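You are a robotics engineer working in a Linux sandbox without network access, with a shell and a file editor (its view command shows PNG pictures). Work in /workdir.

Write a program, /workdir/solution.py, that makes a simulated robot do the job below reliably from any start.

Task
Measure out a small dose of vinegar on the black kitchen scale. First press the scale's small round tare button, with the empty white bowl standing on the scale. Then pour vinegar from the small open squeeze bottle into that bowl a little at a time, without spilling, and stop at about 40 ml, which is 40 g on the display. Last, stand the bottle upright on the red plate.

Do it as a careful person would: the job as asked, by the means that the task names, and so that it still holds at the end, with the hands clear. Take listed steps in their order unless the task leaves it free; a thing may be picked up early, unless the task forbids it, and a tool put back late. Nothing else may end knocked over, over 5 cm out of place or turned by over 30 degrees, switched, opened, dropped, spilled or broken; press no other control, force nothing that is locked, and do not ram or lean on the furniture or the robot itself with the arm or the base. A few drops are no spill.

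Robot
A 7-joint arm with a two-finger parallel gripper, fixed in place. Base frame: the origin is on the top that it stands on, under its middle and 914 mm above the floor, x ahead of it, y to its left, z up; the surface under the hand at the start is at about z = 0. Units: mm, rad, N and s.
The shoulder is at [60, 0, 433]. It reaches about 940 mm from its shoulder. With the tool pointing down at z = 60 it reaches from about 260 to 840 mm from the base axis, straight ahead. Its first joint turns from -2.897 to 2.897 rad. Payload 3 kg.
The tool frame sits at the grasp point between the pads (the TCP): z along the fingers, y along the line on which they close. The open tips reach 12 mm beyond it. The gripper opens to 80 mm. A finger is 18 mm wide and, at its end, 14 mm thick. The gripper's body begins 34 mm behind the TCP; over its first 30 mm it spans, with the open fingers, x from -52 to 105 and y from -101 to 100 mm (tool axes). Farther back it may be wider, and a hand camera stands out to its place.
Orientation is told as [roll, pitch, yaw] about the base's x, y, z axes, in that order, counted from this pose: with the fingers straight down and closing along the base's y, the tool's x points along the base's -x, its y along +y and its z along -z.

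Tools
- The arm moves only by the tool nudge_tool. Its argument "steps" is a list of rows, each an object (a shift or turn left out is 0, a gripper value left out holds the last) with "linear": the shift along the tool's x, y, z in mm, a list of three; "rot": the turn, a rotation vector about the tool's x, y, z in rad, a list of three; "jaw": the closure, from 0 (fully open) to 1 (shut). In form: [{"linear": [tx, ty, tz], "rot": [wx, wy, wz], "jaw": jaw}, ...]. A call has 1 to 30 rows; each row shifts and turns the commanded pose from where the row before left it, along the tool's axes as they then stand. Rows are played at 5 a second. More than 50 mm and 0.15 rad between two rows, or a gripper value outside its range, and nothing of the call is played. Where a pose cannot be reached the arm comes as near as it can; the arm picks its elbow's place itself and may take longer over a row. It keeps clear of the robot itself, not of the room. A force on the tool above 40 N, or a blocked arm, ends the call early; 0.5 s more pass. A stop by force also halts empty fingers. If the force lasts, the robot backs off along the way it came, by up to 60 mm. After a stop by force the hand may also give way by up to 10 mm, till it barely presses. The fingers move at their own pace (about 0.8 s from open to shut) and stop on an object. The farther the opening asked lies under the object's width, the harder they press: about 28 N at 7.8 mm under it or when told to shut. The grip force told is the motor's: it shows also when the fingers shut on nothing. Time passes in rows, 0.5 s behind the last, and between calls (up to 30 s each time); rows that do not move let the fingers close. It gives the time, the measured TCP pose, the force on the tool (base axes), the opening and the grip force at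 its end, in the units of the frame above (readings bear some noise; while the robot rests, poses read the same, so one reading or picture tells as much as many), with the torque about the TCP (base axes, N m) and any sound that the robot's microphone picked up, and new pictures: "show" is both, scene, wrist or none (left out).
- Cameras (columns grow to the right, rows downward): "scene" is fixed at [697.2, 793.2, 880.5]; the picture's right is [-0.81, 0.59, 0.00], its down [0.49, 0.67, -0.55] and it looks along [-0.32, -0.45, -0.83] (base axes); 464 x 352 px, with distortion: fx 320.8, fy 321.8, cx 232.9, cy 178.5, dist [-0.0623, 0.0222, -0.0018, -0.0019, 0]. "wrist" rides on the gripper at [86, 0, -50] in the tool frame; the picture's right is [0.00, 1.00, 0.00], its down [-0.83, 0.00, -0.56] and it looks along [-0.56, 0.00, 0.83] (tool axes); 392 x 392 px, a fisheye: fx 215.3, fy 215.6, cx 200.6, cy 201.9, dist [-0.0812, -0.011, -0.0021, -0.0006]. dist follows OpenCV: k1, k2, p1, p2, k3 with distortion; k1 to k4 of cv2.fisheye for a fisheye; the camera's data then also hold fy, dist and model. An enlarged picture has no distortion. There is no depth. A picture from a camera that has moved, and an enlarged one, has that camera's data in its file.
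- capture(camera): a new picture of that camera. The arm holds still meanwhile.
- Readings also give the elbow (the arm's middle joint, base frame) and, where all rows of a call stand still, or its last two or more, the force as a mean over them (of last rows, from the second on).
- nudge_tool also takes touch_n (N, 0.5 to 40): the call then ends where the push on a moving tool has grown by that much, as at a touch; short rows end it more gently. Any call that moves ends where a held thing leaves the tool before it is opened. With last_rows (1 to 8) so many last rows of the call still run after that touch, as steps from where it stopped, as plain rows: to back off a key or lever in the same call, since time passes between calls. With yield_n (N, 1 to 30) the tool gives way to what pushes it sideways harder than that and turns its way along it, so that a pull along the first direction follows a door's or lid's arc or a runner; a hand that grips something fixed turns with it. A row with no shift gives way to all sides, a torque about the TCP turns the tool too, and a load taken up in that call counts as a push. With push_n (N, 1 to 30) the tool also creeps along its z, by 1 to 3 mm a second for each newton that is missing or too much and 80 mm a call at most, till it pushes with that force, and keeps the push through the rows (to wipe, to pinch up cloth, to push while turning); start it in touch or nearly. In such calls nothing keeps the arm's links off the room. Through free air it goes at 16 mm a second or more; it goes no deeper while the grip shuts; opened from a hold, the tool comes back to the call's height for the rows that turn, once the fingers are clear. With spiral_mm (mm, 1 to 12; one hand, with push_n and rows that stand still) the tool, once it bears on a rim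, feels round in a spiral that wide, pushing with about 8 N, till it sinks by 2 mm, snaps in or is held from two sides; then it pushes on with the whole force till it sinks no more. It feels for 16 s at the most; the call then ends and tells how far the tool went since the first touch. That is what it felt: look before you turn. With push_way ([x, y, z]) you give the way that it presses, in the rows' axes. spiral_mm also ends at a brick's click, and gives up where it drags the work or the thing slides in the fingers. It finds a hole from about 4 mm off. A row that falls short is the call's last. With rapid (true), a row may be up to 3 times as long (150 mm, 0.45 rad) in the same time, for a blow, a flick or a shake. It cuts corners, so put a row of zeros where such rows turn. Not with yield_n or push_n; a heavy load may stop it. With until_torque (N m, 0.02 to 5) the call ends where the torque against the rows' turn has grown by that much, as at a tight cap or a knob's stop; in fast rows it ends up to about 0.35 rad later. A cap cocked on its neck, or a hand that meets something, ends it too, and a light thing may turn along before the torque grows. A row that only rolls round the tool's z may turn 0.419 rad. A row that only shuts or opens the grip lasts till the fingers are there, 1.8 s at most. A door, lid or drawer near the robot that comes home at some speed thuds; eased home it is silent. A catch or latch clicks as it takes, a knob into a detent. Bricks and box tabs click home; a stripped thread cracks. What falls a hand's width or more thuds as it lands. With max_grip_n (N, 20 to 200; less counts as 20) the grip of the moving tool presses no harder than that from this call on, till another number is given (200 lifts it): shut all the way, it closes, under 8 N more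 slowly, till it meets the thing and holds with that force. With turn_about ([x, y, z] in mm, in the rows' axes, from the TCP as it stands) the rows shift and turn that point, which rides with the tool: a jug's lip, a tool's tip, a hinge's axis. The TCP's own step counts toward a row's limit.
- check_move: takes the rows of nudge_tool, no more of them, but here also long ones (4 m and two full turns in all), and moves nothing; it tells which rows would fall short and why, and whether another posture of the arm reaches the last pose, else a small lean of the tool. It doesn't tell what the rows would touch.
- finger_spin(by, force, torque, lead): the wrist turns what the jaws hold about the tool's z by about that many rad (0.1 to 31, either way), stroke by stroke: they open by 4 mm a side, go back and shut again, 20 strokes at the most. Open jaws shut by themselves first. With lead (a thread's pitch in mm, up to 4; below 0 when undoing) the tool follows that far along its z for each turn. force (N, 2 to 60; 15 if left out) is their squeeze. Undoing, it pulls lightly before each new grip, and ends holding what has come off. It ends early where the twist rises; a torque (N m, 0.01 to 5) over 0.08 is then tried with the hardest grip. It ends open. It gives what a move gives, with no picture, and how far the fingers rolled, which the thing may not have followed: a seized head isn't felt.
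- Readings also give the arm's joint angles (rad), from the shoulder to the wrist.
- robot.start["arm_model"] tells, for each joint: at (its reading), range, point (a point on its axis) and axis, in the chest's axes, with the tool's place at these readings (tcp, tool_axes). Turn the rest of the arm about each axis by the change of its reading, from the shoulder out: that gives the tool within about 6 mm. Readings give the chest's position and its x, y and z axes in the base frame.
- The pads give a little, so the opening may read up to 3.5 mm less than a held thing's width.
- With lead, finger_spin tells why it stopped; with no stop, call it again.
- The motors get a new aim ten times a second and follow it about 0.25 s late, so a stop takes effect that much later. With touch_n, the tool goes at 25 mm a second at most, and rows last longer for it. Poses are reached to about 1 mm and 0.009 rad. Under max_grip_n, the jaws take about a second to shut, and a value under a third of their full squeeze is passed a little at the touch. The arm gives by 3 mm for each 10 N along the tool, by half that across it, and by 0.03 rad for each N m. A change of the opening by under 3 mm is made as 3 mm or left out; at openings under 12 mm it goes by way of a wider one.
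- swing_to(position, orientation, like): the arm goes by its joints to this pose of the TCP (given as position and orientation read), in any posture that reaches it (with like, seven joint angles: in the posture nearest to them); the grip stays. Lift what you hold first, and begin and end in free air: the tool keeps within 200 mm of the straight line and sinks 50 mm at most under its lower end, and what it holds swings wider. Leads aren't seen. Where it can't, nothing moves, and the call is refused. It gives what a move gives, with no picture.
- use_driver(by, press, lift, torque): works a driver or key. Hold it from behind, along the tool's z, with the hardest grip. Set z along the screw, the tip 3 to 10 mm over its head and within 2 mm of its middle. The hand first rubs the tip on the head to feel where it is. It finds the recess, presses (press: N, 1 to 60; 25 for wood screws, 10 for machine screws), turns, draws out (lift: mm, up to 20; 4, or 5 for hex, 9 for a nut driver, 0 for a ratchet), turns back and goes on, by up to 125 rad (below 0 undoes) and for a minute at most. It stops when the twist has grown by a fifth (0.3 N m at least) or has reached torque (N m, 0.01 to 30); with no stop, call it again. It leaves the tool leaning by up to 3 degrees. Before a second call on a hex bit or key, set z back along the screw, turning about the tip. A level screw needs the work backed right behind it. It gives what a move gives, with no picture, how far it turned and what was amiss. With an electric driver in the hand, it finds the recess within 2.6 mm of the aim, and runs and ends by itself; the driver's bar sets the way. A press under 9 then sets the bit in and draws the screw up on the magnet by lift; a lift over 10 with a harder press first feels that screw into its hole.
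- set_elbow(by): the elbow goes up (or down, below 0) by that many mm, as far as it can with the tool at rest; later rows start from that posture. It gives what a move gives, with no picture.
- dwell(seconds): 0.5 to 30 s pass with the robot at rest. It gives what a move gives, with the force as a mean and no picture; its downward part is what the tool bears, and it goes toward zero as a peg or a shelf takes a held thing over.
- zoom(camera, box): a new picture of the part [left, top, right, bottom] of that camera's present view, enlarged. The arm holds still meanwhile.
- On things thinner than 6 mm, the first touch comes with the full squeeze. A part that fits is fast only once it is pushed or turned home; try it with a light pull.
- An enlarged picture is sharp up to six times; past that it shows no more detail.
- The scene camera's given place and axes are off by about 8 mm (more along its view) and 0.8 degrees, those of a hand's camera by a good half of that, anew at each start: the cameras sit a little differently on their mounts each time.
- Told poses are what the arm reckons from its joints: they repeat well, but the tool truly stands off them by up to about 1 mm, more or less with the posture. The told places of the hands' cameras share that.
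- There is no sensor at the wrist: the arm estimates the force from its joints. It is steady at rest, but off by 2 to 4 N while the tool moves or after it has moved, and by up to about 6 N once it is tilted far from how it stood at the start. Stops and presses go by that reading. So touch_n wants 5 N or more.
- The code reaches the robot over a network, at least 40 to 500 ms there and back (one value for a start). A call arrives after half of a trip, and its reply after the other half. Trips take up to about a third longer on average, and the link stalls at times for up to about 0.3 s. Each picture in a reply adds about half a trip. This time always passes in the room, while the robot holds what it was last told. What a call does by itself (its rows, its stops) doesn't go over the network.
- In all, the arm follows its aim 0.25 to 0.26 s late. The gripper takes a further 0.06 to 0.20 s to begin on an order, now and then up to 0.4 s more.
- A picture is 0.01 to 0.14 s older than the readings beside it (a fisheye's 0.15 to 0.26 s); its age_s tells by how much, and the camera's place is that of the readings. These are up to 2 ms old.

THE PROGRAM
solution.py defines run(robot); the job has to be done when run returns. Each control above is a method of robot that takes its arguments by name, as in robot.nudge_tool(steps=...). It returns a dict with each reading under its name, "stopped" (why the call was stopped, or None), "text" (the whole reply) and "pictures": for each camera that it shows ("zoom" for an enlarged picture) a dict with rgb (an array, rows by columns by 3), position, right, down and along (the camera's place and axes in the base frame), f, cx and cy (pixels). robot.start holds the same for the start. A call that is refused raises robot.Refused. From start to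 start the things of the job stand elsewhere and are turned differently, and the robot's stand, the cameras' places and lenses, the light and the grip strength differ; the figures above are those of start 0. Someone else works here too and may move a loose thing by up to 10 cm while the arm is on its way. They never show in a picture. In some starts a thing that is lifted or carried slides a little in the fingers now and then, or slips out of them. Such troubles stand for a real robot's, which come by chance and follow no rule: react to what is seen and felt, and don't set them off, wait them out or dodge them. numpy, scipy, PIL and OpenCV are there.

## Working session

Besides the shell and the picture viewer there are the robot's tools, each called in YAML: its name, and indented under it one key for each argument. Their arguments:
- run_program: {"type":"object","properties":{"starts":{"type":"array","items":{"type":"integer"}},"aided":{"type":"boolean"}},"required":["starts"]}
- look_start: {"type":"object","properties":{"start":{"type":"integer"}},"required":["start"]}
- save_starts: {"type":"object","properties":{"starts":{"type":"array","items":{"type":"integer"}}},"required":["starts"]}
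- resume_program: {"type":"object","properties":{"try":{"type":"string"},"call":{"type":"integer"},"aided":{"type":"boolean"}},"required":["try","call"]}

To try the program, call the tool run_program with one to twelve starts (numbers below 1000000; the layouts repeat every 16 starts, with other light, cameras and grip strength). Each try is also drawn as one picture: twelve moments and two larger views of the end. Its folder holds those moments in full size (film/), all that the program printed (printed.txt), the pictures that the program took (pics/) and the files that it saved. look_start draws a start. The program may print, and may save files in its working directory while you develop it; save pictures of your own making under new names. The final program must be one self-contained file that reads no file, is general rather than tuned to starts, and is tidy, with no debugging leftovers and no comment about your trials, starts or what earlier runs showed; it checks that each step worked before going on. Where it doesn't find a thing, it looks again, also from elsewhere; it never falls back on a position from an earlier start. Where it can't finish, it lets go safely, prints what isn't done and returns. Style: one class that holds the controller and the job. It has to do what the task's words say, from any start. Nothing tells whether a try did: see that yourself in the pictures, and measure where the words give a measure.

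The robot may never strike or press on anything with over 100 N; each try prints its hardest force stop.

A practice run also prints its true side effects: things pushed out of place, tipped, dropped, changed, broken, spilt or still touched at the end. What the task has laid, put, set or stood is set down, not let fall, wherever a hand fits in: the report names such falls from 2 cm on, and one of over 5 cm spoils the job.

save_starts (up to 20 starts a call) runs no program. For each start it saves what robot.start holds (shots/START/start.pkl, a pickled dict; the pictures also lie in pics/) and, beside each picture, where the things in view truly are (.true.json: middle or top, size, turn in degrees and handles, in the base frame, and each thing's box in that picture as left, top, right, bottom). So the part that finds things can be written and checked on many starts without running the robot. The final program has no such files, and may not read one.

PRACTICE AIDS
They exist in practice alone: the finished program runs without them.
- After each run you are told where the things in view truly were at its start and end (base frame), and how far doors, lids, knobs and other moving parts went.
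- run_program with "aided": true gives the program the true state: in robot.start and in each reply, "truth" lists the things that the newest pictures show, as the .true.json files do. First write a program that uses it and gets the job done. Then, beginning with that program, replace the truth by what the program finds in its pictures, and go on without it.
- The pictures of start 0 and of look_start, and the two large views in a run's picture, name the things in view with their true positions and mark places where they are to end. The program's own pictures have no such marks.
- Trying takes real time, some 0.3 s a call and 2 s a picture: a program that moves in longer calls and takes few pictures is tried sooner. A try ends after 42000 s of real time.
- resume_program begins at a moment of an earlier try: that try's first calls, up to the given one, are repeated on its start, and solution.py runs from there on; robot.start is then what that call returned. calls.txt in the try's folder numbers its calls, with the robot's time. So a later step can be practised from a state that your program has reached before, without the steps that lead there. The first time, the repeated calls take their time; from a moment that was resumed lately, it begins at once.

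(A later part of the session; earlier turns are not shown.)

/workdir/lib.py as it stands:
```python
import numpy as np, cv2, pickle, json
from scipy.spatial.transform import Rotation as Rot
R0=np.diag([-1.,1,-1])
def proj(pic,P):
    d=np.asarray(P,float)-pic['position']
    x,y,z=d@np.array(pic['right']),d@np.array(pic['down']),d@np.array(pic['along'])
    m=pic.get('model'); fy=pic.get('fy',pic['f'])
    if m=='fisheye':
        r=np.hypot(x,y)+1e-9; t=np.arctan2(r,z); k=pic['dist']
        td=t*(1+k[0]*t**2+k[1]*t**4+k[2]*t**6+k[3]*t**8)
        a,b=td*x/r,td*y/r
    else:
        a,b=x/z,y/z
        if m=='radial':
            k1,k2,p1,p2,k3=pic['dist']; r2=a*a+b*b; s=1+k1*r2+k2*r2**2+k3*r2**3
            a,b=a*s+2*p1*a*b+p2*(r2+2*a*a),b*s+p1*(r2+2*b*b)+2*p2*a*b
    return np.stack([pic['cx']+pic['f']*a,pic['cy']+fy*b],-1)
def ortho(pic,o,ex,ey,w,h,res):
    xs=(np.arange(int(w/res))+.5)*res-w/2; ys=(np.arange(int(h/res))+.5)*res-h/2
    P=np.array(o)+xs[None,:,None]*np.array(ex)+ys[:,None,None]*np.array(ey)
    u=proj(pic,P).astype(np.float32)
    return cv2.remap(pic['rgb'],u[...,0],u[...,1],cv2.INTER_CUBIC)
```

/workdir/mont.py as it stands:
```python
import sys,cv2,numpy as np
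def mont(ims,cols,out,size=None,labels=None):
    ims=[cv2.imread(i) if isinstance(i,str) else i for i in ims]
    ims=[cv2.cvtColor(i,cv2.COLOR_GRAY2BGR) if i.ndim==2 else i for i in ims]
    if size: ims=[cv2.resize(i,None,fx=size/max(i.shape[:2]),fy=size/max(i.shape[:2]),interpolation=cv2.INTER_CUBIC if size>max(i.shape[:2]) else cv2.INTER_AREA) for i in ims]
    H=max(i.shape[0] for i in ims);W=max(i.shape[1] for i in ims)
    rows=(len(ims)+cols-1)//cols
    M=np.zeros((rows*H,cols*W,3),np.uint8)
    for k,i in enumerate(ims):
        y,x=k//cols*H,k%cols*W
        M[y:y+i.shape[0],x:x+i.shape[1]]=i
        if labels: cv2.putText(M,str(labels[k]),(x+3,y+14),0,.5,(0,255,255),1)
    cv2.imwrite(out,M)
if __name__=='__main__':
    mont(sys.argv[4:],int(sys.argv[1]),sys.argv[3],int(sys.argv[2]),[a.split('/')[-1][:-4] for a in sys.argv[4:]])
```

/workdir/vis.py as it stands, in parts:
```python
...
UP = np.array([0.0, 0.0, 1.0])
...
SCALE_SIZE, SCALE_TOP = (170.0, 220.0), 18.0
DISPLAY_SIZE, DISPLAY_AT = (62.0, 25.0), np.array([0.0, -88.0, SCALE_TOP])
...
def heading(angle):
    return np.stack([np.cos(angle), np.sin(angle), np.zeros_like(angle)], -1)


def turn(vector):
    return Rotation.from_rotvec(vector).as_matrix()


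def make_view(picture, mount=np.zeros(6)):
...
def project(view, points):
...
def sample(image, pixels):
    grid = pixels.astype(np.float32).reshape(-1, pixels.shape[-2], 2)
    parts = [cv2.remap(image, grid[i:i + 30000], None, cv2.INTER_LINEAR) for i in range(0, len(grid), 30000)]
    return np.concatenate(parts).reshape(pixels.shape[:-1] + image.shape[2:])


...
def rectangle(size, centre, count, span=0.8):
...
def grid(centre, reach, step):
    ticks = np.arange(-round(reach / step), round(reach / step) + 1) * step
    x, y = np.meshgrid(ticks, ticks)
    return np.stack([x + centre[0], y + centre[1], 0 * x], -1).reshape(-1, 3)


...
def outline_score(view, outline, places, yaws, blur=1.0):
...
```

```bash
cd /workdir && cat >> vis.py <<'EOF'


def rectify(view, centre, yaw, size, pitch):
    x, y = ((np.arange(round(s / pitch)) + 0.5) * pitch - s / 2 for s in size)
    points = centre + x[None, :, None] * heading(yaw) - y[:, None, None] * heading(yaw + np.pi / 2)
    return sample(view.rgb.astype(np.float32).mean(2), project(view, points))


def display_edges(view, centre, yaw):
    """Points on the four sides of the display: (side, point, xyz)."""
    points, tangents = (part @ turn(yaw * UP).T for part in rectangle(DISPLAY_SIZE, SCALE_TOP * UP, 3, 0.6))
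    outward = np.cross(tangents, UP)
    across, along = np.arange(-2, 2.01, 0.05), np.linspace(-2.5, 2.5, 11)
    patch = (centre + points[:, None, None] + outward[:, None, None] * across[:, None]
             + tangents[:, None, None] * along[:, None, None])
    profile = sample(view.rgb.astype(np.float32).mean(2), project(view, patch)).mean(1)
    drop = np.maximum(-np.gradient(profile, axis=1), 0) ** 4 + 1e-9
    return centre + points + outward * (drop @ across / drop.sum(1))[:, None]
EOF
cat > t7.py <<'EOF'
from vis import *
import pickle
from mont import mont
L=pickle.load(open('runs/004_start31/log.pkl','rb'))
yaw0=np.radians(49); disp=np.array([631,628,0])-55*heading(yaw0)-2*heading(yaw0+np.pi/2)
vals=[135,0]+[0]*12+[0,3,5,8,10,11,13,15,19,21,22,25,27,29,31,33,35,38,38,40,42,45,46,48,49,51,51,52,53,53,54,54,55,56,56,56]
out=[]
for n,r,p in L:
    if n[0]=='z' or n in('d0','d1'):
        v=make_view(r['pictures']['zoom'])
        s,c,y=outline_score(v,rectangle(DISPLAY_SIZE,SCALE_TOP*UP,8),grid(disp,9,.6),yaw0+np.radians(np.arange(-3,3.1,1)),3)
        E=((display_edges(v,c,y)-c)@turn(y*UP)).reshape(4,3,3)
        g=rectify(v,c+SCALE_TOP*UP,y,(60,23),.25)
        bg=cv2.morphologyEx(cv2.GaussianBlur(g,(0,0),1),cv2.MORPH_CLOSE,np.ones((25,25)))
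        ink=np.clip((bg-g)/np.percentile(bg-g,96),0,1)
        col=np.nonzero((ink>.5).sum(0)>3)[0]; row=np.nonzero((ink>.5).sum(1)>3)[0]
        k=len(out); out.append((vals[k],ink))
        if k%4==0 or k<2: print(n,vals[k],round(s,2),np.round(c-disp,1),round(np.degrees(y),1),'size',np.round([E[0,:,0].mean()-E[2,:,0].mean(),E[1,:,1].mean()-E[3,:,1].mean()],2),col[0],col[-1],row[0],row[-1])
pickle.dump(out,open('inks.pkl','wb'))
mont([(i*255).astype(np.uint8) for v,i in out[:2]+out[14::2]],5,'view/a.png')
EOF
python3 t7.py
```

```text
d0 135 0.89 [-2.4  3.  -0. ] 48.0 size [59.94 23.99] 19 239 10 81
d1 0 0.87 [-4.2  3.  -0. ] 49.0 size [60.06 24.1 ] 59 239 0 86
z78_2_2.4 0 0.65 [-1.8  0.  -0. ] 49.0 size [59.77 23.94] 58 239 7 84
z80_2_2.2 0 0.7 [-2.4  0.  -0. ] 49.0 size [59.89 23.99] 59 239 8 86
z82_2_2.3 0 0.67 [-1.8 -0.6 -0. ] 48.0 size [59.79 23.94] 59 239 6 91
z84_2_2.2 5 0.72 [-1.8  0.  -0. ] 49.0 size [59.86 23.97] 59 239 6 84
z86_2_2.3 13 0.72 [-1.8  0.  -0. ] 49.0 size [59.87 23.97] 37 239 7 85
z88_2_2.3 22 0.68 [-1.8  0.  -0. ] 49.0 size [59.81 23.93] 35 239 8 85
z90_2_2.2 31 0.69 [-1.2 -0.6 -0. ] 49.0 size [59.91 23.97] 35 239 5 83
z92_2_2.3 38 0.75 [-1.2  0.  -0. ] 48.0 size [59.95 23.97] 34 239 7 83
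z94_2_2.3 46 0.71 [-1.8  0.  -0. ] 49.0 size [59.94 23.98] 33 239 9 86
z96_2_2.3 51 0.68 [-1.2  0.  -0. ] 49.0 size [59.83 23.94] 33 239 7 85
z98_2_2.2 54 0.77 [-1.2  0.  -0. ] 49.0 size [59.95 23.97] 34 239 7 85
z100_2_2.3 56 0.74 [-1.2  0.  -0. ] 49.0 size [59.93 23.96] 35 239 7 84
```

View /workdir/view/a.png

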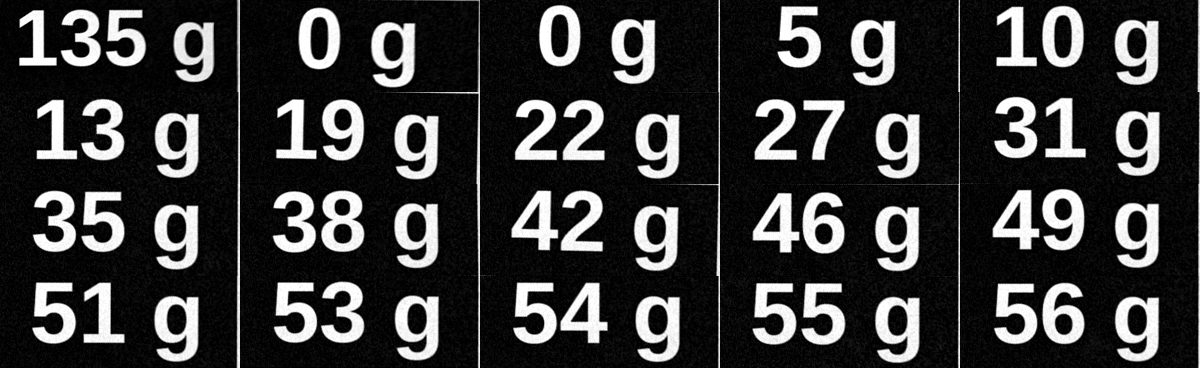

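```bash
cd /workdir && ls && cat vis.py
```

```text
__pycache__
inks.pkl
kin.py
lib.py
mont.py
pics
proto.py
runs
shots
show.py
solution.py
start0
t1.py
t2.py
t3.py
t4.py
t5.py
t6.py
t7.py
view
vis.py
from types import SimpleNamespace

import cv2
import numpy as np
from scipy.optimize import least_squares, minimize
from scipy.spatial.transform import Rotation

UP = np.array([0.0, 0.0, 1.0])
BOTTLE = np.array([[0.0, 25.0], [86.0, 25.0], [103.0, 16.5], [116.5, 16.5]])
SCALE_SIZE, SCALE_TOP = (170.0, 220.0), 18.0
DISPLAY_SIZE, DISPLAY_AT = (62.0, 25.0), np.array([0.0, -88.0, SCALE_TOP])
BOWL_RADIUS, BOWL_TOP = 50.0, 75.0
PLATE_RADIUS, PLATE_RIM = 90.0, 28.0


def heading(angle):
    return np.stack([np.cos(angle), np.sin(angle), np.zeros_like(angle)], -1)


def turn(vector):
    return Rotation.from_rotvec(vector).as_matrix()


def make_view(picture, mount=np.zeros(6)):
    axes = np.array([picture["right"], picture["down"], picture["along"]], float)
    view = SimpleNamespace(
        eye=picture["position"] + mount[:3] @ axes, axes=turn(mount[3:]) @ axes,
        focal=np.array([picture["f"], picture.get("fy", picture["f"])]),
        centre=np.array([picture["cx"], picture["cy"]]),
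        model=picture.get("model"), dist=picture.get("dist"), rgb=picture["rgb"], fields={})
    return view


def project(view, points):
    x, y, z = np.moveaxis((points - view.eye) @ view.axes.T, -1, 0)
    if view.model == "fisheye":
        off_axis = np.hypot(x, y) + 1e-9
        angle = np.arctan2(off_axis, z)
        gain = angle * np.polyval([*view.dist[::-1], 1], angle ** 2) / off_axis
        a, b, seen = x * gain, y * gain, angle < 1.1
    else:
        a, b = x / np.maximum(z, 1), y / np.maximum(z, 1)
        seen = z > 1
        if view.model:
            k1, k2, p1, p2, k3 = view.dist
            r2 = a * a + b * b
            gain, seen = np.polyval([k3, k2, k1, 1], r2), seen & (r2 < 1.5)
            a, b = (a * gain + 2 * p1 * a * b + p2 * (r2 + 2 * a * a),
                    b * gain + 2 * p2 * a * b + p1 * (r2 + 2 * b * b))
    return np.where(seen[..., None], np.stack([a, b], -1) * view.focal + view.centre, -999.0)


def sample(image, pixels):
    grid = pixels.astype(np.float32).reshape(-1, pixels.shape[-2], 2)
    parts = [cv2.remap(image, grid[i:i + 30000], None, cv2.INTER_LINEAR) for i in range(0, len(grid), 30000)]
    return np.concatenate(parts).reshape(pixels.shape[:-1] + image.shape[2:])


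def edge_field(view, blur):
    if blur not in view.fields:
        image = cv2.GaussianBlur(np.sqrt(view.rgb.astype(np.float32)), (0, 0), 0.8 * blur)
        gx, gy = (cv2.Sobel(image, cv2.CV_32F, *order) for order in ((1, 0), (0, 1)))
        xx, yy, xy = (gx * gx).sum(2), (gy * gy).sum(2), (gx * gy).sum(2)
        grain = 6 * np.percentile((xx + yy)[view.rgb.max(2) > 20], 35) + 1e-3
        field = np.dstack([xx - yy, 2 * xy]) / (xx + yy + grain)[..., None]
        view.fields[blur] = cv2.GaussianBlur(field.astype(np.float32), (0, 0), 0.6 * blur)
    return view.fields[blur]


def edge_support(view, points, tangents, blur=1.0):
    pixels = project(view, points)
    tx, ty = np.moveaxis(project(view, points + tangents) - pixels, -1, 0)
    cos2, sin2 = np.moveaxis(sample(edge_field(view, blur), pixels), -1, 0)
    return ((ty * ty - tx * tx) * cos2 - 2 * tx * ty * sin2) / (tx * tx + ty * ty + 1e-9)


def ring(radius, height, angles=np.linspace(0, 2 * np.pi, 32, endpoint=False)):
    return radius * heading(angles) + height * UP, heading(angles + np.pi / 2)


def rectangle(size, centre, count, span=0.8):
    along = np.linspace(-span / 2, span / 2, count)[:, None]
    points, tangents = [], []
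    for side in range(4):
        out, way = heading(side * np.pi / 2), heading((side + 1) * np.pi / 2)
        points.append(centre + out * size[side % 2] / 2 + way * along * size[1 - side % 2])
        tangents.append(np.tile(way, (count, 1)))
    return np.vstack(points), np.vstack(tangents)


def bottle_outline(eye):
    """eye: (n, 3) in the bottle's frame."""
    facing = np.arctan2(eye[:, 1], eye[:, 0])[:, None]
    distance = np.hypot(eye[:, 0], eye[:, 1])[:, None] + 1e-6
    heights = np.r_[np.linspace(6, 82, 10), 90, 94.5, 99, 106, 110, 114]
    radii = np.interp(heights, *BOTTLE.T)
    taper = (radii - np.interp(heights + 1, *BOTTLE.T))
    graze = np.arccos(np.clip((radii - taper * (eye[:, 2:] - heights)) / distance, -1, 1))
    points, tangents = [], []
    for side in (1, -1):
        out = heading(facing + side * graze)
        points.append(out * radii[:, None] + heights[:, None] * UP)
        tangents.append(UP - out * taper[:, None])
    for radius, height, arc in ((16.2, 116.5, np.linspace(0, 2 * np.pi, 14, endpoint=False)),
                                (24.5, 0.7, np.linspace(-1.2, 1.2, 8))):
        p, t = ring(radius, height, facing + arc)
        points.append(p)
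        tangents.append(t)
    return np.concatenate(points, 1), np.concatenate(tangents, 1)


BOTTLE_PARTS = [slice(0, 10), slice(10, 16), slice(16, 26), slice(26, 32), slice(32, 46), slice(46, 54)]


def parts_score(support, parts):
    means = np.stack([support[..., part].mean(-1) for part in parts], -1)
    return np.exp(np.log(np.clip(means, 0, 1) + 0.15).mean(-1)) - 0.15


def bottle_score(view, feet, blur=1.0):
    points, tangents = bottle_outline(view.eye - feet)
    return parts_score(edge_support(view, points + feet[:, None], tangents, blur), BOTTLE_PARTS)


def ring_score(view, places, radius, height, blur=1.0):
    points, tangents = ring(radius, height)
    return edge_support(view, points + places[:, None], tangents, blur).mean(-1)


def grid(centre, reach, step):
    ticks = np.arange(-round(reach / step), round(reach / step) + 1) * step
    x, y = np.meshgrid(ticks, ticks)
    return np.stack([x + centre[0], y + centre[1], 0 * x], -1).reshape(-1, 3)


def peaks(places, scores, count, apart):
    scores, found = scores.copy(), []
    while len(found) < count and scores.max() > 0:
        best = scores.argmax()
        found.append((scores[best], places[best]))
        scores[np.linalg.norm(places - places[best], axis=1) < apart] = 0
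    return found


def in_reach(view, step):
    places = grid((0, 0), 960, step)
    radius = np.hypot(places[:, 0] - 60, places[:, 1])
    places = places[(radius > 230) & (radius < 900)]
    pixels = project(view, places + 40 * UP)
    return places[((pixels > 0) & (pixels < view.rgb.shape[1::-1])).all(1)]


def outline_score(view, outline, places, yaws, blur=1.0):
    scores = []
    for yaw in yaws:
        points, tangents = (part @ turn(yaw * UP).T for part in outline)
        support = edge_support(view, points + places[:, None], tangents, blur)
        scores.append(parts_score(support.reshape(len(places), 4, -1).mean(-1), [slice(i, i + 1) for i in range(4)]))
    k, i = np.unravel_index(np.argmax(scores), (len(yaws), len(places)))
    return scores[k][i], places[i], yaws[k]


def find_scales(view, places):
    outline = rectangle(SCALE_SIZE, SCALE_TOP * UP, 8)
    found = []
    for rim, bowl in peaks(places, ring_score(view, places, BOWL_RADIUS, BOWL_TOP), 8, 40):
        score, centre, yaw = outline_score(view, outline, grid(bowl, 42, 6), np.radians(np.arange(0, 180, 3)))
        found.append((score * rim, score, rim, centre, yaw, bowl))
    return sorted(found, key=lambda f: -f[0])


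def redness(view):
    r, g, b = np.moveaxis(cv2.GaussianBlur(view.rgb.astype(np.float32), (0, 0), 0.7), -1, 0)
    return np.clip((r - 2 * g + b * 0.8 + 0.2 * g) / (r + 30) * 5 - 0.6, 0, 1)


def plate_score(view, places):
    red = redness(view)
    inside, outside = (sample(red, project(view, ring(PLATE_RADIUS + d, PLATE_RIM)[0] + places[:, None])).mean(-1) for d in (-8, 8))
    return inside - outside


def rectify(view, centre, yaw, size, pitch):
    x, y = ((np.arange(round(s / pitch)) + 0.5) * pitch - s / 2 for s in size)
    points = centre + x[None, :, None] * heading(yaw) - y[:, None, None] * heading(yaw + np.pi / 2)
    return sample(view.rgb.astype(np.float32).mean(2), project(view, points))


def display_edges(view, centre, yaw):
    """Points on the four sides of the display: (side, point, xyz)."""
    points, tangents = (part @ turn(yaw * UP).T for part in rectangle(DISPLAY_SIZE, SCALE_TOP * UP, 3, 0.6))
    outward = np.cross(tangents, UP)
    across, along = np.arange(-2, 2.01, 0.05), np.linspace(-2.5, 2.5, 11)
    patch = (centre + points[:, None, None] + outward[:, None, None] * across[:, None]
             + tangents[:, None, None] * along[:, None, None])
    profile = sample(view.rgb.astype(np.float32).mean(2), project(view, patch)).mean(1)
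    drop = np.maximum(-np.gradient(profile, axis=1), 0) ** 4 + 1e-9
    return centre + points + outward * (drop @ across / drop.sum(1))[:, None]
```

```bash
cd /workdir && cat proto.py && cat solution.py && cat t2.py && cat kin.py
```

```text
import sys; sys.path.insert(0,'/workdir')
from lib import *
from kin import tool
Z=np.array([0,0,1.])
def dirv(a): return np.array([np.cos(np.radians(a)),np.sin(np.radians(a)),0])
def azi(p): return np.degrees(np.arctan2(p[1],p[0]-60))
class J:
    def __init__(s,robot):
        s.r=robot; s.last=robot.start; s.jaw=0.; s.log=[]; s.T={}
        s.note(robot.start)
    def note(s,rep):
        for t in rep.get('truth',[]): s.T[t['name']]=t
    def pose(s):
        return np.array(s.last['position'],float), Rot.from_euler('xyz',s.last['orientation']).as_matrix()@R0
    def rows(s,p1,R1,step=40,turn=.12):
        p,R=s.pose()
        w=Rot.from_matrix(R.T@R1).as_rotvec()
        n=max(1,int(np.ceil(max(np.linalg.norm(p1-p)/step,np.linalg.norm(w)/turn))))
        out=[];Rk=R
        for k in range(n):
            out.append(dict(linear=(Rk.T@(p1-p)/n).tolist(),rot=(w/n).tolist(),jaw=s.jaw))
            Rk=Rk@Rot.from_rotvec(w/n).as_matrix()
        return out
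    def go(s,p1,R1,step=40,turn=.12,quiet=False,**k):
        rows=s.rows(np.array(p1,float),R1,step,turn)
        for i in range(0,len(rows),30):
            s.last=s.r.nudge_tool(steps=rows[i:i+30],**k); s.note(s.last)
            if s.last['stopped']: break
        p,R=s.pose()
        if not quiet: print('go',np.round(p1),'err',np.round(p-p1,1),np.round(Rot.from_matrix(R.T@R1).magnitude(),3),s.last['stopped'],s.last['joint angles'],s.last['clock'],s.last['contact_force'],s.last['finger_gap'])
    def grip(s,jaw,**k):
        s.jaw=jaw; s.last=s.r.nudge_tool(steps=[dict(jaw=jaw)]*4,**k); print('grip',s.last['text'].replace('\n','; '))
    def keep(s,name,rep):
        s.note(rep); s.log.append((name,rep,s.pose())); return rep
    def cap(s,name,cam='wrist'):
        return s.keep(name,s.r.capture(camera=cam))['pictures'][cam]
    def zoom(s,name,cam,P,h,pic=None):
        pic=pic or s.cap(name+'_full',cam)
        u=proj(pic,P); H,W=pic['rgb'].shape[:2]; u=np.clip(u,[h,h],[W-h,H-h])
        return s.keep(name,s.r.zoom(camera=cam,box=[int(u[0]-h),int(u[1]-h),int(u[0]+h),int(u[1]+h)]))['pictures']['zoom']
    def save(s): pickle.dump(s.log,open('log.pkl','wb'))
import sys; sys.path.insert(0,'/workdir')
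from proto import *
def run(robot):
    j=J(robot); T=j.T
    try: job(j,T,robot)
    finally: j.save()
def job(j,T,robot):
    b=np.array(T['vinegar squeeze bottle']['centre'])*[1,1,0]; bowl=np.array(T['small white bowl']['centre'])*[1,1,0]; pl=np.array(T['red side plate']['centre'])*[1,1,0]
    btn=np.array(T['kitchen scale tare button']['centre'])*[1,1,0]+21*Z
    yaw=T['small white bowl']['yaw']+4; disp=btn-55*dirv(yaw)-2*dirv(yaw+90)-3*Z
    R=tool(azi(btn),33); tip=np.array([9,47,12.])
    j.go(btn-R@tip+120*Z-60*dirv(azi(btn)),R)
    j.zoom('d0','wrist',disp,35)
    j.go(btn-R@tip+12*Z,R)
    j.zoom('pre','scene',btn,50); j.cap('pre_w')
    j.go(btn-R@tip-6*Z,R,step=1,touch_n=8)
    print(j.last['text'])
    j.zoom('press','scene',btn,50); print(T['kitchen scale tare button'])
    j.go(btn-R@tip+12*Z,R)
    j.go(btn-R@tip+120*Z-60*dirv(azi(btn)),R)
    j.zoom('d1','wrist',disp,35)
    beta=48; zg=78
    R=tool(azi(b)+65,beta); g=b+zg*Z-4*R[:,2]
    j.go(g-80*R[:,2]+80*Z,R); j.cap('g0')
    j.go(g-80*R[:,2],R); j.cap('g1')
    j.go(g-10*R[:,2],R,step=15); j.go(g,R,step=3); j.cap('g2'); j.zoom('g2s','scene',g,50); print(T['vinegar squeeze bottle'])
    j.grip(1,max_grip_n=30); j.cap('g3'); print(T['vinegar squeeze bottle'])
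    p,Rg=j.pose(); 
    j.go(g+100*Z,R,step=15); j.cap('lift'); print(T['vinegar squeeze bottle'])
    import t2
    cache={}
    def pour(th):
        if th not in cache: cache[th]=t2.pose(yaw+115,37,th,gap=13 if th>60 else 22)[:2]
        p,Rt=cache[th]; return p+bowl,Rt
    j.go(*pour(0),step=25,turn=.08); j.cap('p0')
    for th in (10,20,30,40,50,60,70,75): j.go(*pour(th),step=15,turn=.06)
    for th in (78,80,82,84,86,88,90,92,94,96,98,100):
        j.go(*pour(th),step=5,turn=.02,quiet=True)
        p,Rt=j.pose(); ax=Rt@Rg.T@Z; t0=j.last['clock']
        if th==78: pic=j.cap(f'w{th}')
        for k in range(4):
            j.zoom(f'z{th}_{k}_{j.last["clock"]-t0:.1f}','wrist',disp,35,pic)
            j.last=robot.dwell(seconds=[.5,.5,2,.5][k])
        print(th,round(np.degrees(np.arccos(ax[2])),2),np.round(p-pour(th)[0],1),j.last['clock'],j.last['contact_force'],j.last['finger_gap'],j.last['joint angles'],j.last.get('heard'))
        if th in (86,94,100): pic=j.cap(f'w{th}'); j.zoom(f's{th}','scene',bowl+90*Z,60)
    for th in (85,70,60,50,40,30,20,10,0): j.go(*pour(th),step=15,turn=.06)
    R=tool(azi(pl)+75,beta); g=pl+(zg+8)*Z-4*R[:,2]
    j.go(g+100*Z,R,step=25,turn=.08); j.cap('pl0')
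    j.go(g+8*Z,R,step=15); j.cap('pl1')
    j.go(g-8*Z,R,step=1.5,touch_n=6); print(j.last['text'])
    j.zoom('pls','scene',g,50)
    j.grip(0)
    j.go(j.pose()[0]-90*R[:,2],R,step=15); j.cap('pl2')
    j.go(j.pose()[0]+100*Z,R)
from kin import *
import itertools
Z=np.array([0,0,1.])
def dirv(a): return np.array([np.cos(np.radians(a)),np.sin(np.radians(a)),0])
def box(x,y,z,s=5):
    return np.array(list(itertools.product(*[np.linspace(a,b,max(2,int((b-a)/s)+1)) for a,b in (x,y,z)])))
HAND=np.vstack([box((-20,20),(-102,102),(-60,-36)),box((-32,32),(-102,102),(-105,-58)),box((-52,-25),(-22,22),(-95,-40)),
   *[box((-10,10),sorted((s*25,s*40)),(-10,12),3) for s in (1,-1)],*[box((-10,10),sorted((s*25,s*52)),(-36,-10),3) for s in (1,-1)],box((-45,45),(-45,45),(-200,-105),10)])
hs=np.arange(0,117,3.); rs=np.interp(hs,[0,86,103,117],[25,25,16.5,16.5]); an=np.linspace(0,2*np.pi,36)
BOT=np.stack([rs[:,None]*np.cos(an),rs[:,None]*np.sin(an),hs[:,None]+0*an],-1).reshape(-1,3)
def clear(P):
    r=np.hypot(P[:,0],P[:,1]); return min(np.hypot(np.maximum(r-51,0),np.maximum(P[:,2]-75,0)).min(),P[:,2].min()-18)
beta,zg=48,78
def pose(phi,psi,th,back=12,gap=12):
    d=dirv(phi);Rb=Rot.from_rotvec(np.cross(Z,d)*np.radians(th)).as_matrix();Rt=Rb@tool(phi-psi,beta)
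    for h in range(90,260):
        lip=-back*d+h*Z; foot=lip-Rb@(16.5*d+116.5*Z); p=foot+Rb@Z*zg-4*Rt[:,2]
        if clear(BOT@Rb.T+foot)>gap and clear(HAND@Rt.T+p)>gap: break
    return p,Rt,foot,Rb,h
D=np.array([[x,y-106,18] for x in np.linspace(-24,22,8) for y in (-11,0,11)])
if __name__=='__main__':
  for phi in (96,105,112,120,130):
    for psi in (15,25,35,45):
        out=[];q=[0,.9,.3,1.5,-.6,.3,-.7]
        for th in (0,25,45,70,85,95,105):
            p,Rt,foot,Rb,h=pose(phi,psi,th)
            Y=Rot.from_euler('z',-6,degrees=True).as_matrix()
            q,e=ik(Y@p+[859,0,0],Y@Rt,q)
            c=p+Rt@[86,0,-50]; v=D-c; v/=np.linalg.norm(v,axis=1)[:,None]
            O=np.vstack([BOT@Rb.T+foot,HAND@Rt.T+p,[[51*np.cos(a),51*np.sin(a),75] for a in an]])-c; O/=np.linalg.norm(O,axis=1)[:,None]
            occ=np.degrees(np.arccos((v@O.T).max())); off=np.degrees(np.arccos((v@(Rt@[-.56,0,.83])).min()))
            out.append((f'q4 {q[3]:4.2f}' if e<1 else '   -   ')+(f' h{h} o{occ:2.0f} f{off:2.0f}' if th>50 else ''))
        print(phi,psi,' | '.join(out))
from lib import *
M=pickle.load(open('/workdir/shots/0/start.pkl','rb'))['arm_model']
AT=np.array(M['at']);RNG=np.array(M['range']);PT=np.array(M['point'])+[0,0,433];AX=np.array(M['axis']);AX/=np.linalg.norm(AX,axis=1)[:,None]
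TCP=np.array(M['tcp'])+[0,0,433];TR=Rot.from_matrix(np.array(M['tool_axes']).T).as_matrix()
def rod(a,t):
    K=np.array([[0,-a[2],a[1]],[a[2],0,-a[0]],[-a[1],a[0],0]]); return np.eye(3)+np.sin(t)*K+(1-np.cos(t))*K@K
def fk(q):
    R=np.eye(3);t=np.zeros(3);P=[];A=[]
    for i in range(7):
        P.append(R@PT[i]+t);A.append(R@AX[i])
        r=rod(AX[i],q[i]-AT[i]); t=R@(PT[i]-r@PT[i])+t; R=R@r
    return R@TCP+t,R@TR,np.array(P),np.array(A)
def ik(p,R,q,it=60):
    q=np.array(q,float)
    for k in range(it):
        c,Rc,P,A=fk(q)
        e=np.r_[(p-c)/300,Rot.from_matrix(R@Rc.T).as_rotvec()]
        J=np.vstack([np.cross(A,c-P).T/300,A.T])
        Ji=J.T@np.linalg.inv(J@J.T+1e-3*np.eye(6))
        g=np.clip(RNG[:,0]+.4-q,0,None)-np.clip(q-RNG[:,1]+.4,0,None); g[2]-=.1*q[2]
        dq=Ji@e+(np.eye(7)-Ji@J)@g*(.5 if k<it-15 else 0)
        dq*=min(1,.2/(abs(dq).max()+1e-9))
        q=np.clip(q+dq,RNG[:,0],RNG[:,1])
    c,Rc,P,A=fk(q)
    return q,np.linalg.norm(p-c)+300*Rot.from_matrix(R@Rc.T).magnitude()
def tool(az,pitch,roll=0):
    return Rot.from_euler('yz',[-pitch,az],degrees=True).as_matrix()@R0@Rot.from_euler('z',roll,degrees=True).as_matrix()
def margin(q): return np.minimum(q-RNG[:,0],RNG[:,1]-q).min()
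```

```bash
cd /workdir && cat t4.py && cat t7.py && cat t6.py && cat mont.py show.py
```

```text
from vis import *
import pickle,json,time,sys
def truth(i):
    T={}
    for c in ['wrist','scene']:
        for t in json.load(open(f'shots/{i}/pics/000_{c}.true.json'))['things']: T[t['name']]=t
    return T
if __name__=='__main__':
  for i in range(56):
    d=pickle.load(open(f'shots/{i}/start.pkl','rb')); T=truth(i)
    v=make_view(d['pictures']['scene']); t0=time.time()
    P=in_reach(v,5)
    e=lambda p,n: np.linalg.norm(p[:2]-T[n]['centre'][:2])
    f=find_scales(v,P); 
    s=f'{i:2d} scale {f[0][1]:.2f} {f[0][2]:.2f} e{e(f[0][5],"small white bowl"):3.0f} yaw{np.degrees(f[0][4]):4.0f} | {f[0][0]:.2f}/{f[1][0]:.2f}'
    f=peaks(P,plate_score(v,P),2,150); s+=f' plate {f[0][0]:.2f} e{e(f[0][1],"red side plate"):3.0f} / {f[-1][0]:.2f}'
    P=in_reach(v,4)
    f=peaks(P,bottle_score(v,P),4,40); s+=' bottle '+' '.join(f'{a:.2f}({e(p,"vinegar squeeze bottle"):.0f})' for a,p in f)
    print(s,f'{time.time()-t0:.1f}s',flush=True)
from vis import *
import pickle
from mont import mont
L=pickle.load(open('runs/004_start31/log.pkl','rb'))
yaw0=np.radians(49); disp=np.array([631,628,0])-55*heading(yaw0)-2*heading(yaw0+np.pi/2)
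vals=[135,0]+[0]*12+[0,3,5,8,10,11,13,15,19,21,22,25,27,29,31,33,35,38,38,40,42,45,46,48,49,51,51,52,53,53,54,54,55,56,56,56]
out=[]
for n,r,p in L:
    if n[0]=='z' or n in('d0','d1'):
        v=make_view(r['pictures']['zoom'])
        s,c,y=outline_score(v,rectangle(DISPLAY_SIZE,SCALE_TOP*UP,8),grid(disp,9,.6),yaw0+np.radians(np.arange(-3,3.1,1)),3)
        E=((display_edges(v,c,y)-c)@turn(y*UP)).reshape(4,3,3)
        g=rectify(v,c+SCALE_TOP*UP,y,(60,23),.25)
        bg=cv2.morphologyEx(cv2.GaussianBlur(g,(0,0),1),cv2.MORPH_CLOSE,np.ones((25,25)))
        ink=np.clip((bg-g)/np.percentile(bg-g,96),0,1)
        col=np.nonzero((ink>.5).sum(0)>3)[0]; row=np.nonzero((ink>.5).sum(1)>3)[0]
        k=len(out); out.append((vals[k],ink))
        if k%4==0 or k<2: print(n,vals[k],round(s,2),np.round(c-disp,1),round(np.degrees(y),1),'size',np.round([E[0,:,0].mean()-E[2,:,0].mean(),E[1,:,1].mean()-E[3,:,1].mean()],2),col[0],col[-1],row[0],row[-1])
pickle.dump(out,open('inks.pkl','wb'))
mont([(i*255).astype(np.uint8) for v,i in out[:2]+out[14::2]],5,'view/a.png')
from t5 import *
def ev2(x,flip,side,S,b,full=False):
    d,lam,rho,gap=x
    R=tool(d,lam,180*flip+rho)
    f=np.array([[a,side*(gap/2+c),12] for a in (-9,9) for c in (0,14)])
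    z=(f@R.T)[:,2]; w=np.exp(-(z-z.min())/2); tip=w@f/w.sum()
    p=np.array([55,-86,20])-R@tip; p[2]=20-z.min()
    oth=box((-9,9),sorted((-side*gap/2,-side*(gap/2+14))),(-10,12))
    Q=np.vstack([BODY,oth])@R.T+p
    c=clear(Q)
    P=p-210*R[:,2]-[0,0,4]; v=S-P; ax=v@R[:,2]; pe=np.sqrt(v@v-ax**2)
    reach=719.3-np.hypot(ax,pe-88); W=P+88*(v-ax*R[:,2])/pe
    db=lambda Q: np.minimum(np.hypot(np.maximum(np.hypot(Q[:,0]-b[0],Q[:,1]-b[1])-25,0),np.maximum(Q[:,2]-95,0)),np.hypot(np.maximum(np.hypot(Q[:,0]-b[0],Q[:,1]-b[1])-17,0),np.maximum(Q[:,2]-117,0))).min()
    u=(S-W)/np.linalg.norm(S-W)
    cb=db(Q); ca=db(np.vstack([np.linspace(P,W,8),np.linspace(W,W+250*u,20)]))-62
    if full: return np.round(x,0),np.round(c,1),'reach',round(reach,1),'bottle',round(cb),round(ca),np.round(W)
    return -min(c[0],c[1],c[2]-2,1.5*reach+2,cb,ca)
for name,a,r,b in (('start2',44.3,848.6,(-90,-169)),('start0',47.7,849,(-159,-166)),('start6',47.7,849,(-185,-159))):
    S=np.array([55-r*np.cos(np.radians(a-49)),-86-r*np.sin(np.radians(a-49)),433])
    for x in ([-40,26,0,80],[-25,30,0,80],[-30,28,0,80],[-50,24,0,80]): print(name,*ev2(x,1,-1,S,b,True))
    for flip,side in ((1,-1),(1,1),(0,-1)):
        r=differential_evolution(ev2,[(-90,70),(5,60),(-90,90),(10,80)],args=(flip,side,S,b),maxiter=40,popsize=12,seed=1,polish=False)
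        print('  best',flip,side,round(-r.fun,1),*ev2(r.x,flip,side,S,b,True),flush=True)
import sys,cv2,numpy as np
def mont(ims,cols,out,size=None,labels=None):
    ims=[cv2.imread(i) if isinstance(i,str) else i for i in ims]
    ims=[cv2.cvtColor(i,cv2.COLOR_GRAY2BGR) if i.ndim==2 else i for i in ims]
    if size: ims=[cv2.resize(i,None,fx=size/max(i.shape[:2]),fy=size/max(i.shape[:2]),interpolation=cv2.INTER_CUBIC if size>max(i.shape[:2]) else cv2.INTER_AREA) for i in ims]
    H=max(i.shape[0] for i in ims);W=max(i.shape[1] for i in ims)
    rows=(len(ims)+cols-1)//cols
    M=np.zeros((rows*H,cols*W,3),np.uint8)
    for k,i in enumerate(ims):
        y,x=k//cols*H,k%cols*W
        M[y:y+i.shape[0],x:x+i.shape[1]]=i
        if labels: cv2.putText(M,str(labels[k]),(x+3,y+14),0,.5,(0,255,255),1)
    cv2.imwrite(out,M)
if __name__=='__main__':
    mont(sys.argv[4:],int(sys.argv[1]),sys.argv[3],int(sys.argv[2]),[a.split('/')[-1][:-4] for a in sys.argv[4:]])
import sys,pickle
from mont import mont
def show(run,names,cols,size,out='view/a.png'):
    L={n:r for n,r,*_ in pickle.load(open(f'{run}/log.pkl','rb'))}
    ims=[list(L[n]['pictures'].values())[0]['rgb'][:,:,::-1] for n in names]
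    mont(ims,cols,out,size,names)
if __name__=='__main__': show(sys.argv[1],sys.argv[4:],int(sys.argv[2]),int(sys.argv[3]))
```

```bash
cd /workdir && python3 -c "
from mont import mont
mont([f'shots/{i}/pics/000_scene.png' for i in range(16)],4,'view/a.png',464,list(range(16)))
mont([f'shots/{i}/pics/000_wrist.png' for i in range(16)],4,'view/b.png',392,list(range(16)))
"; cat t5.py; ls runs/004_start31/ runs/004_start31/pics | head -60; nproc; free -g
```

```text
from kin import *
import itertools
from scipy.optimize import differential_evolution
def box(x,y,z,s=5):
    g=[np.linspace(a,b,max(2,int((b-a)/s)+1)) for a,b in (x,y,z)]
    P=np.array(list(itertools.product(*g)))
    on=np.zeros(len(P),bool)
    for k in range(3): on|=(P[:,k]==g[k][0])|(P[:,k]==g[k][-1])
    return P[on]
an=np.linspace(0,2*np.pi,30)
CAM=box((-13,13),(-13,13),(-13,13),6)@Rot.from_euler('y',-34,degrees=True).as_matrix().T+[86,0,-50]
BODY=np.vstack([box((-21,21),(-101,101),(-105,-36)),box((-52,-20),(-22,22),(-95,-42)),CAM,[[45*np.cos(a),45*np.sin(a),z] for a in an for z in range(-200,-104,8)]])
def clear(P):  # scale frame
    bowl=np.hypot(np.maximum(np.hypot(P[:,0],P[:,1]-18)-np.interp(P[:,2],[18,35,55,75],[30,42,49,51]),0),np.maximum(P[:,2]-75,0)).min()
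    sc=np.linalg.norm(np.maximum(np.c_[abs(P[:,0])-85,abs(P[:,1])-110,P[:,2]-18],0),axis=1).min()
    return bowl,sc,P[:,2].min()
def ev(x,flip,side,S,gap=80,full=False):
    d,lam,rho,tau=x
    R=Rot.from_euler('x',tau,degrees=True).as_matrix()@tool(d,lam,180*flip+rho)
    f=np.array([[a,side*(gap/2+b),12] for a in (-9,9) for b in (0,14)]) if gap else np.array([[a,b,12] for a in (-9,9) for b in (-14,14)])
    z=(f@R.T)[:,2]; w=np.exp(-(z-z.min())/2); tip=w@f/w.sum()
    p=np.array([55,-86,20])-R@tip; p[2]=20-z.min()
    oth=box((-9,9),sorted((-side*gap/2,-side*(gap/2+14))),(-10,12))
    c=clear(np.vstack([BODY,oth] if gap else [BODY])@R.T+p)
    P=p-210*R[:,2]-[0,0,4]; v=S-P; ax=v@R[:,2]; pe=np.sqrt(v@v-ax**2)
    reach=719.3-np.hypot(ax,pe-88); W=P+88*(v-ax*R[:,2])/pe
    if full: return np.round(x,0),np.round(c,1),round(reach,1),np.round(W)
    return -min(c[0],c[1],c[2]-2,1.5*reach+2)
if __name__=='__main__':
  for name,a,r in (('start2',44.3,848.6),('start0',47.7,849)):
    S=np.array([55-r*np.cos(np.radians(a-49)),-86-r*np.sin(np.radians(a-49)),433])
    print(name,'as run',ev([a-49,33,0,0],0,1,S,80,True))
    for flip,side,gap in ((0,1,80),(1,-1,80),(0,-1,80),(1,1,80),(0,1,0),(1,1,0),(1,-1,40),(1,1,40),(0,-1,40)):
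        r=differential_evolution(ev,[(-40,40),(20,55),(-90,90),(0,1e-6)],args=(flip,side,S,gap),maxiter=25,popsize=10,seed=1,polish=False)
        print(flip,side,gap,round(-r.fun,1),ev(r.x,flip,side,S,gap,True),flush=True)
runs/004_start31/:
calls.txt
film
film.png
log.pkl
pics
printed.txt
solution.py

runs/004_start31/pics:
000_scene.json
000_scene.png
000_wrist.json
000_wrist.png
002_wrist.json
002_wrist.png
003_zoom.json
003_zoom.png
006_scene.json
006_scene.png
007_zoom.json
007_zoom.png
008_wrist.json
008_wrist.png
010_scene.json
010_scene.png
011_zoom.json
011_zoom.png
014_wrist.json
014_wrist.png
015_zoom.json
015_zoom.png
018_wrist.json
018_wrist.png
020_wrist.json
020_wrist.png
023_wrist.json
023_wrist.png
024_scene.json
024_scene.png
025_zoom.json
025_zoom.png
027_wrist.json
027_wrist.png
029_wrist.json
029_wrist.png
032_wrist.json
032_wrist.png
043_wrist.json
043_wrist.png
044_zoom.json
044_zoom.png
047_zoom.json
047_zoom.png
049_zoom.json
049_zoom.png
051_zoom.json
051_zoom.png
055_zoom.json
055_zoom.png
2
               total        used        free      shared  buff/cache   available
Mem:               3           0           3           0           0           3
Swap:              0           0           0
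```

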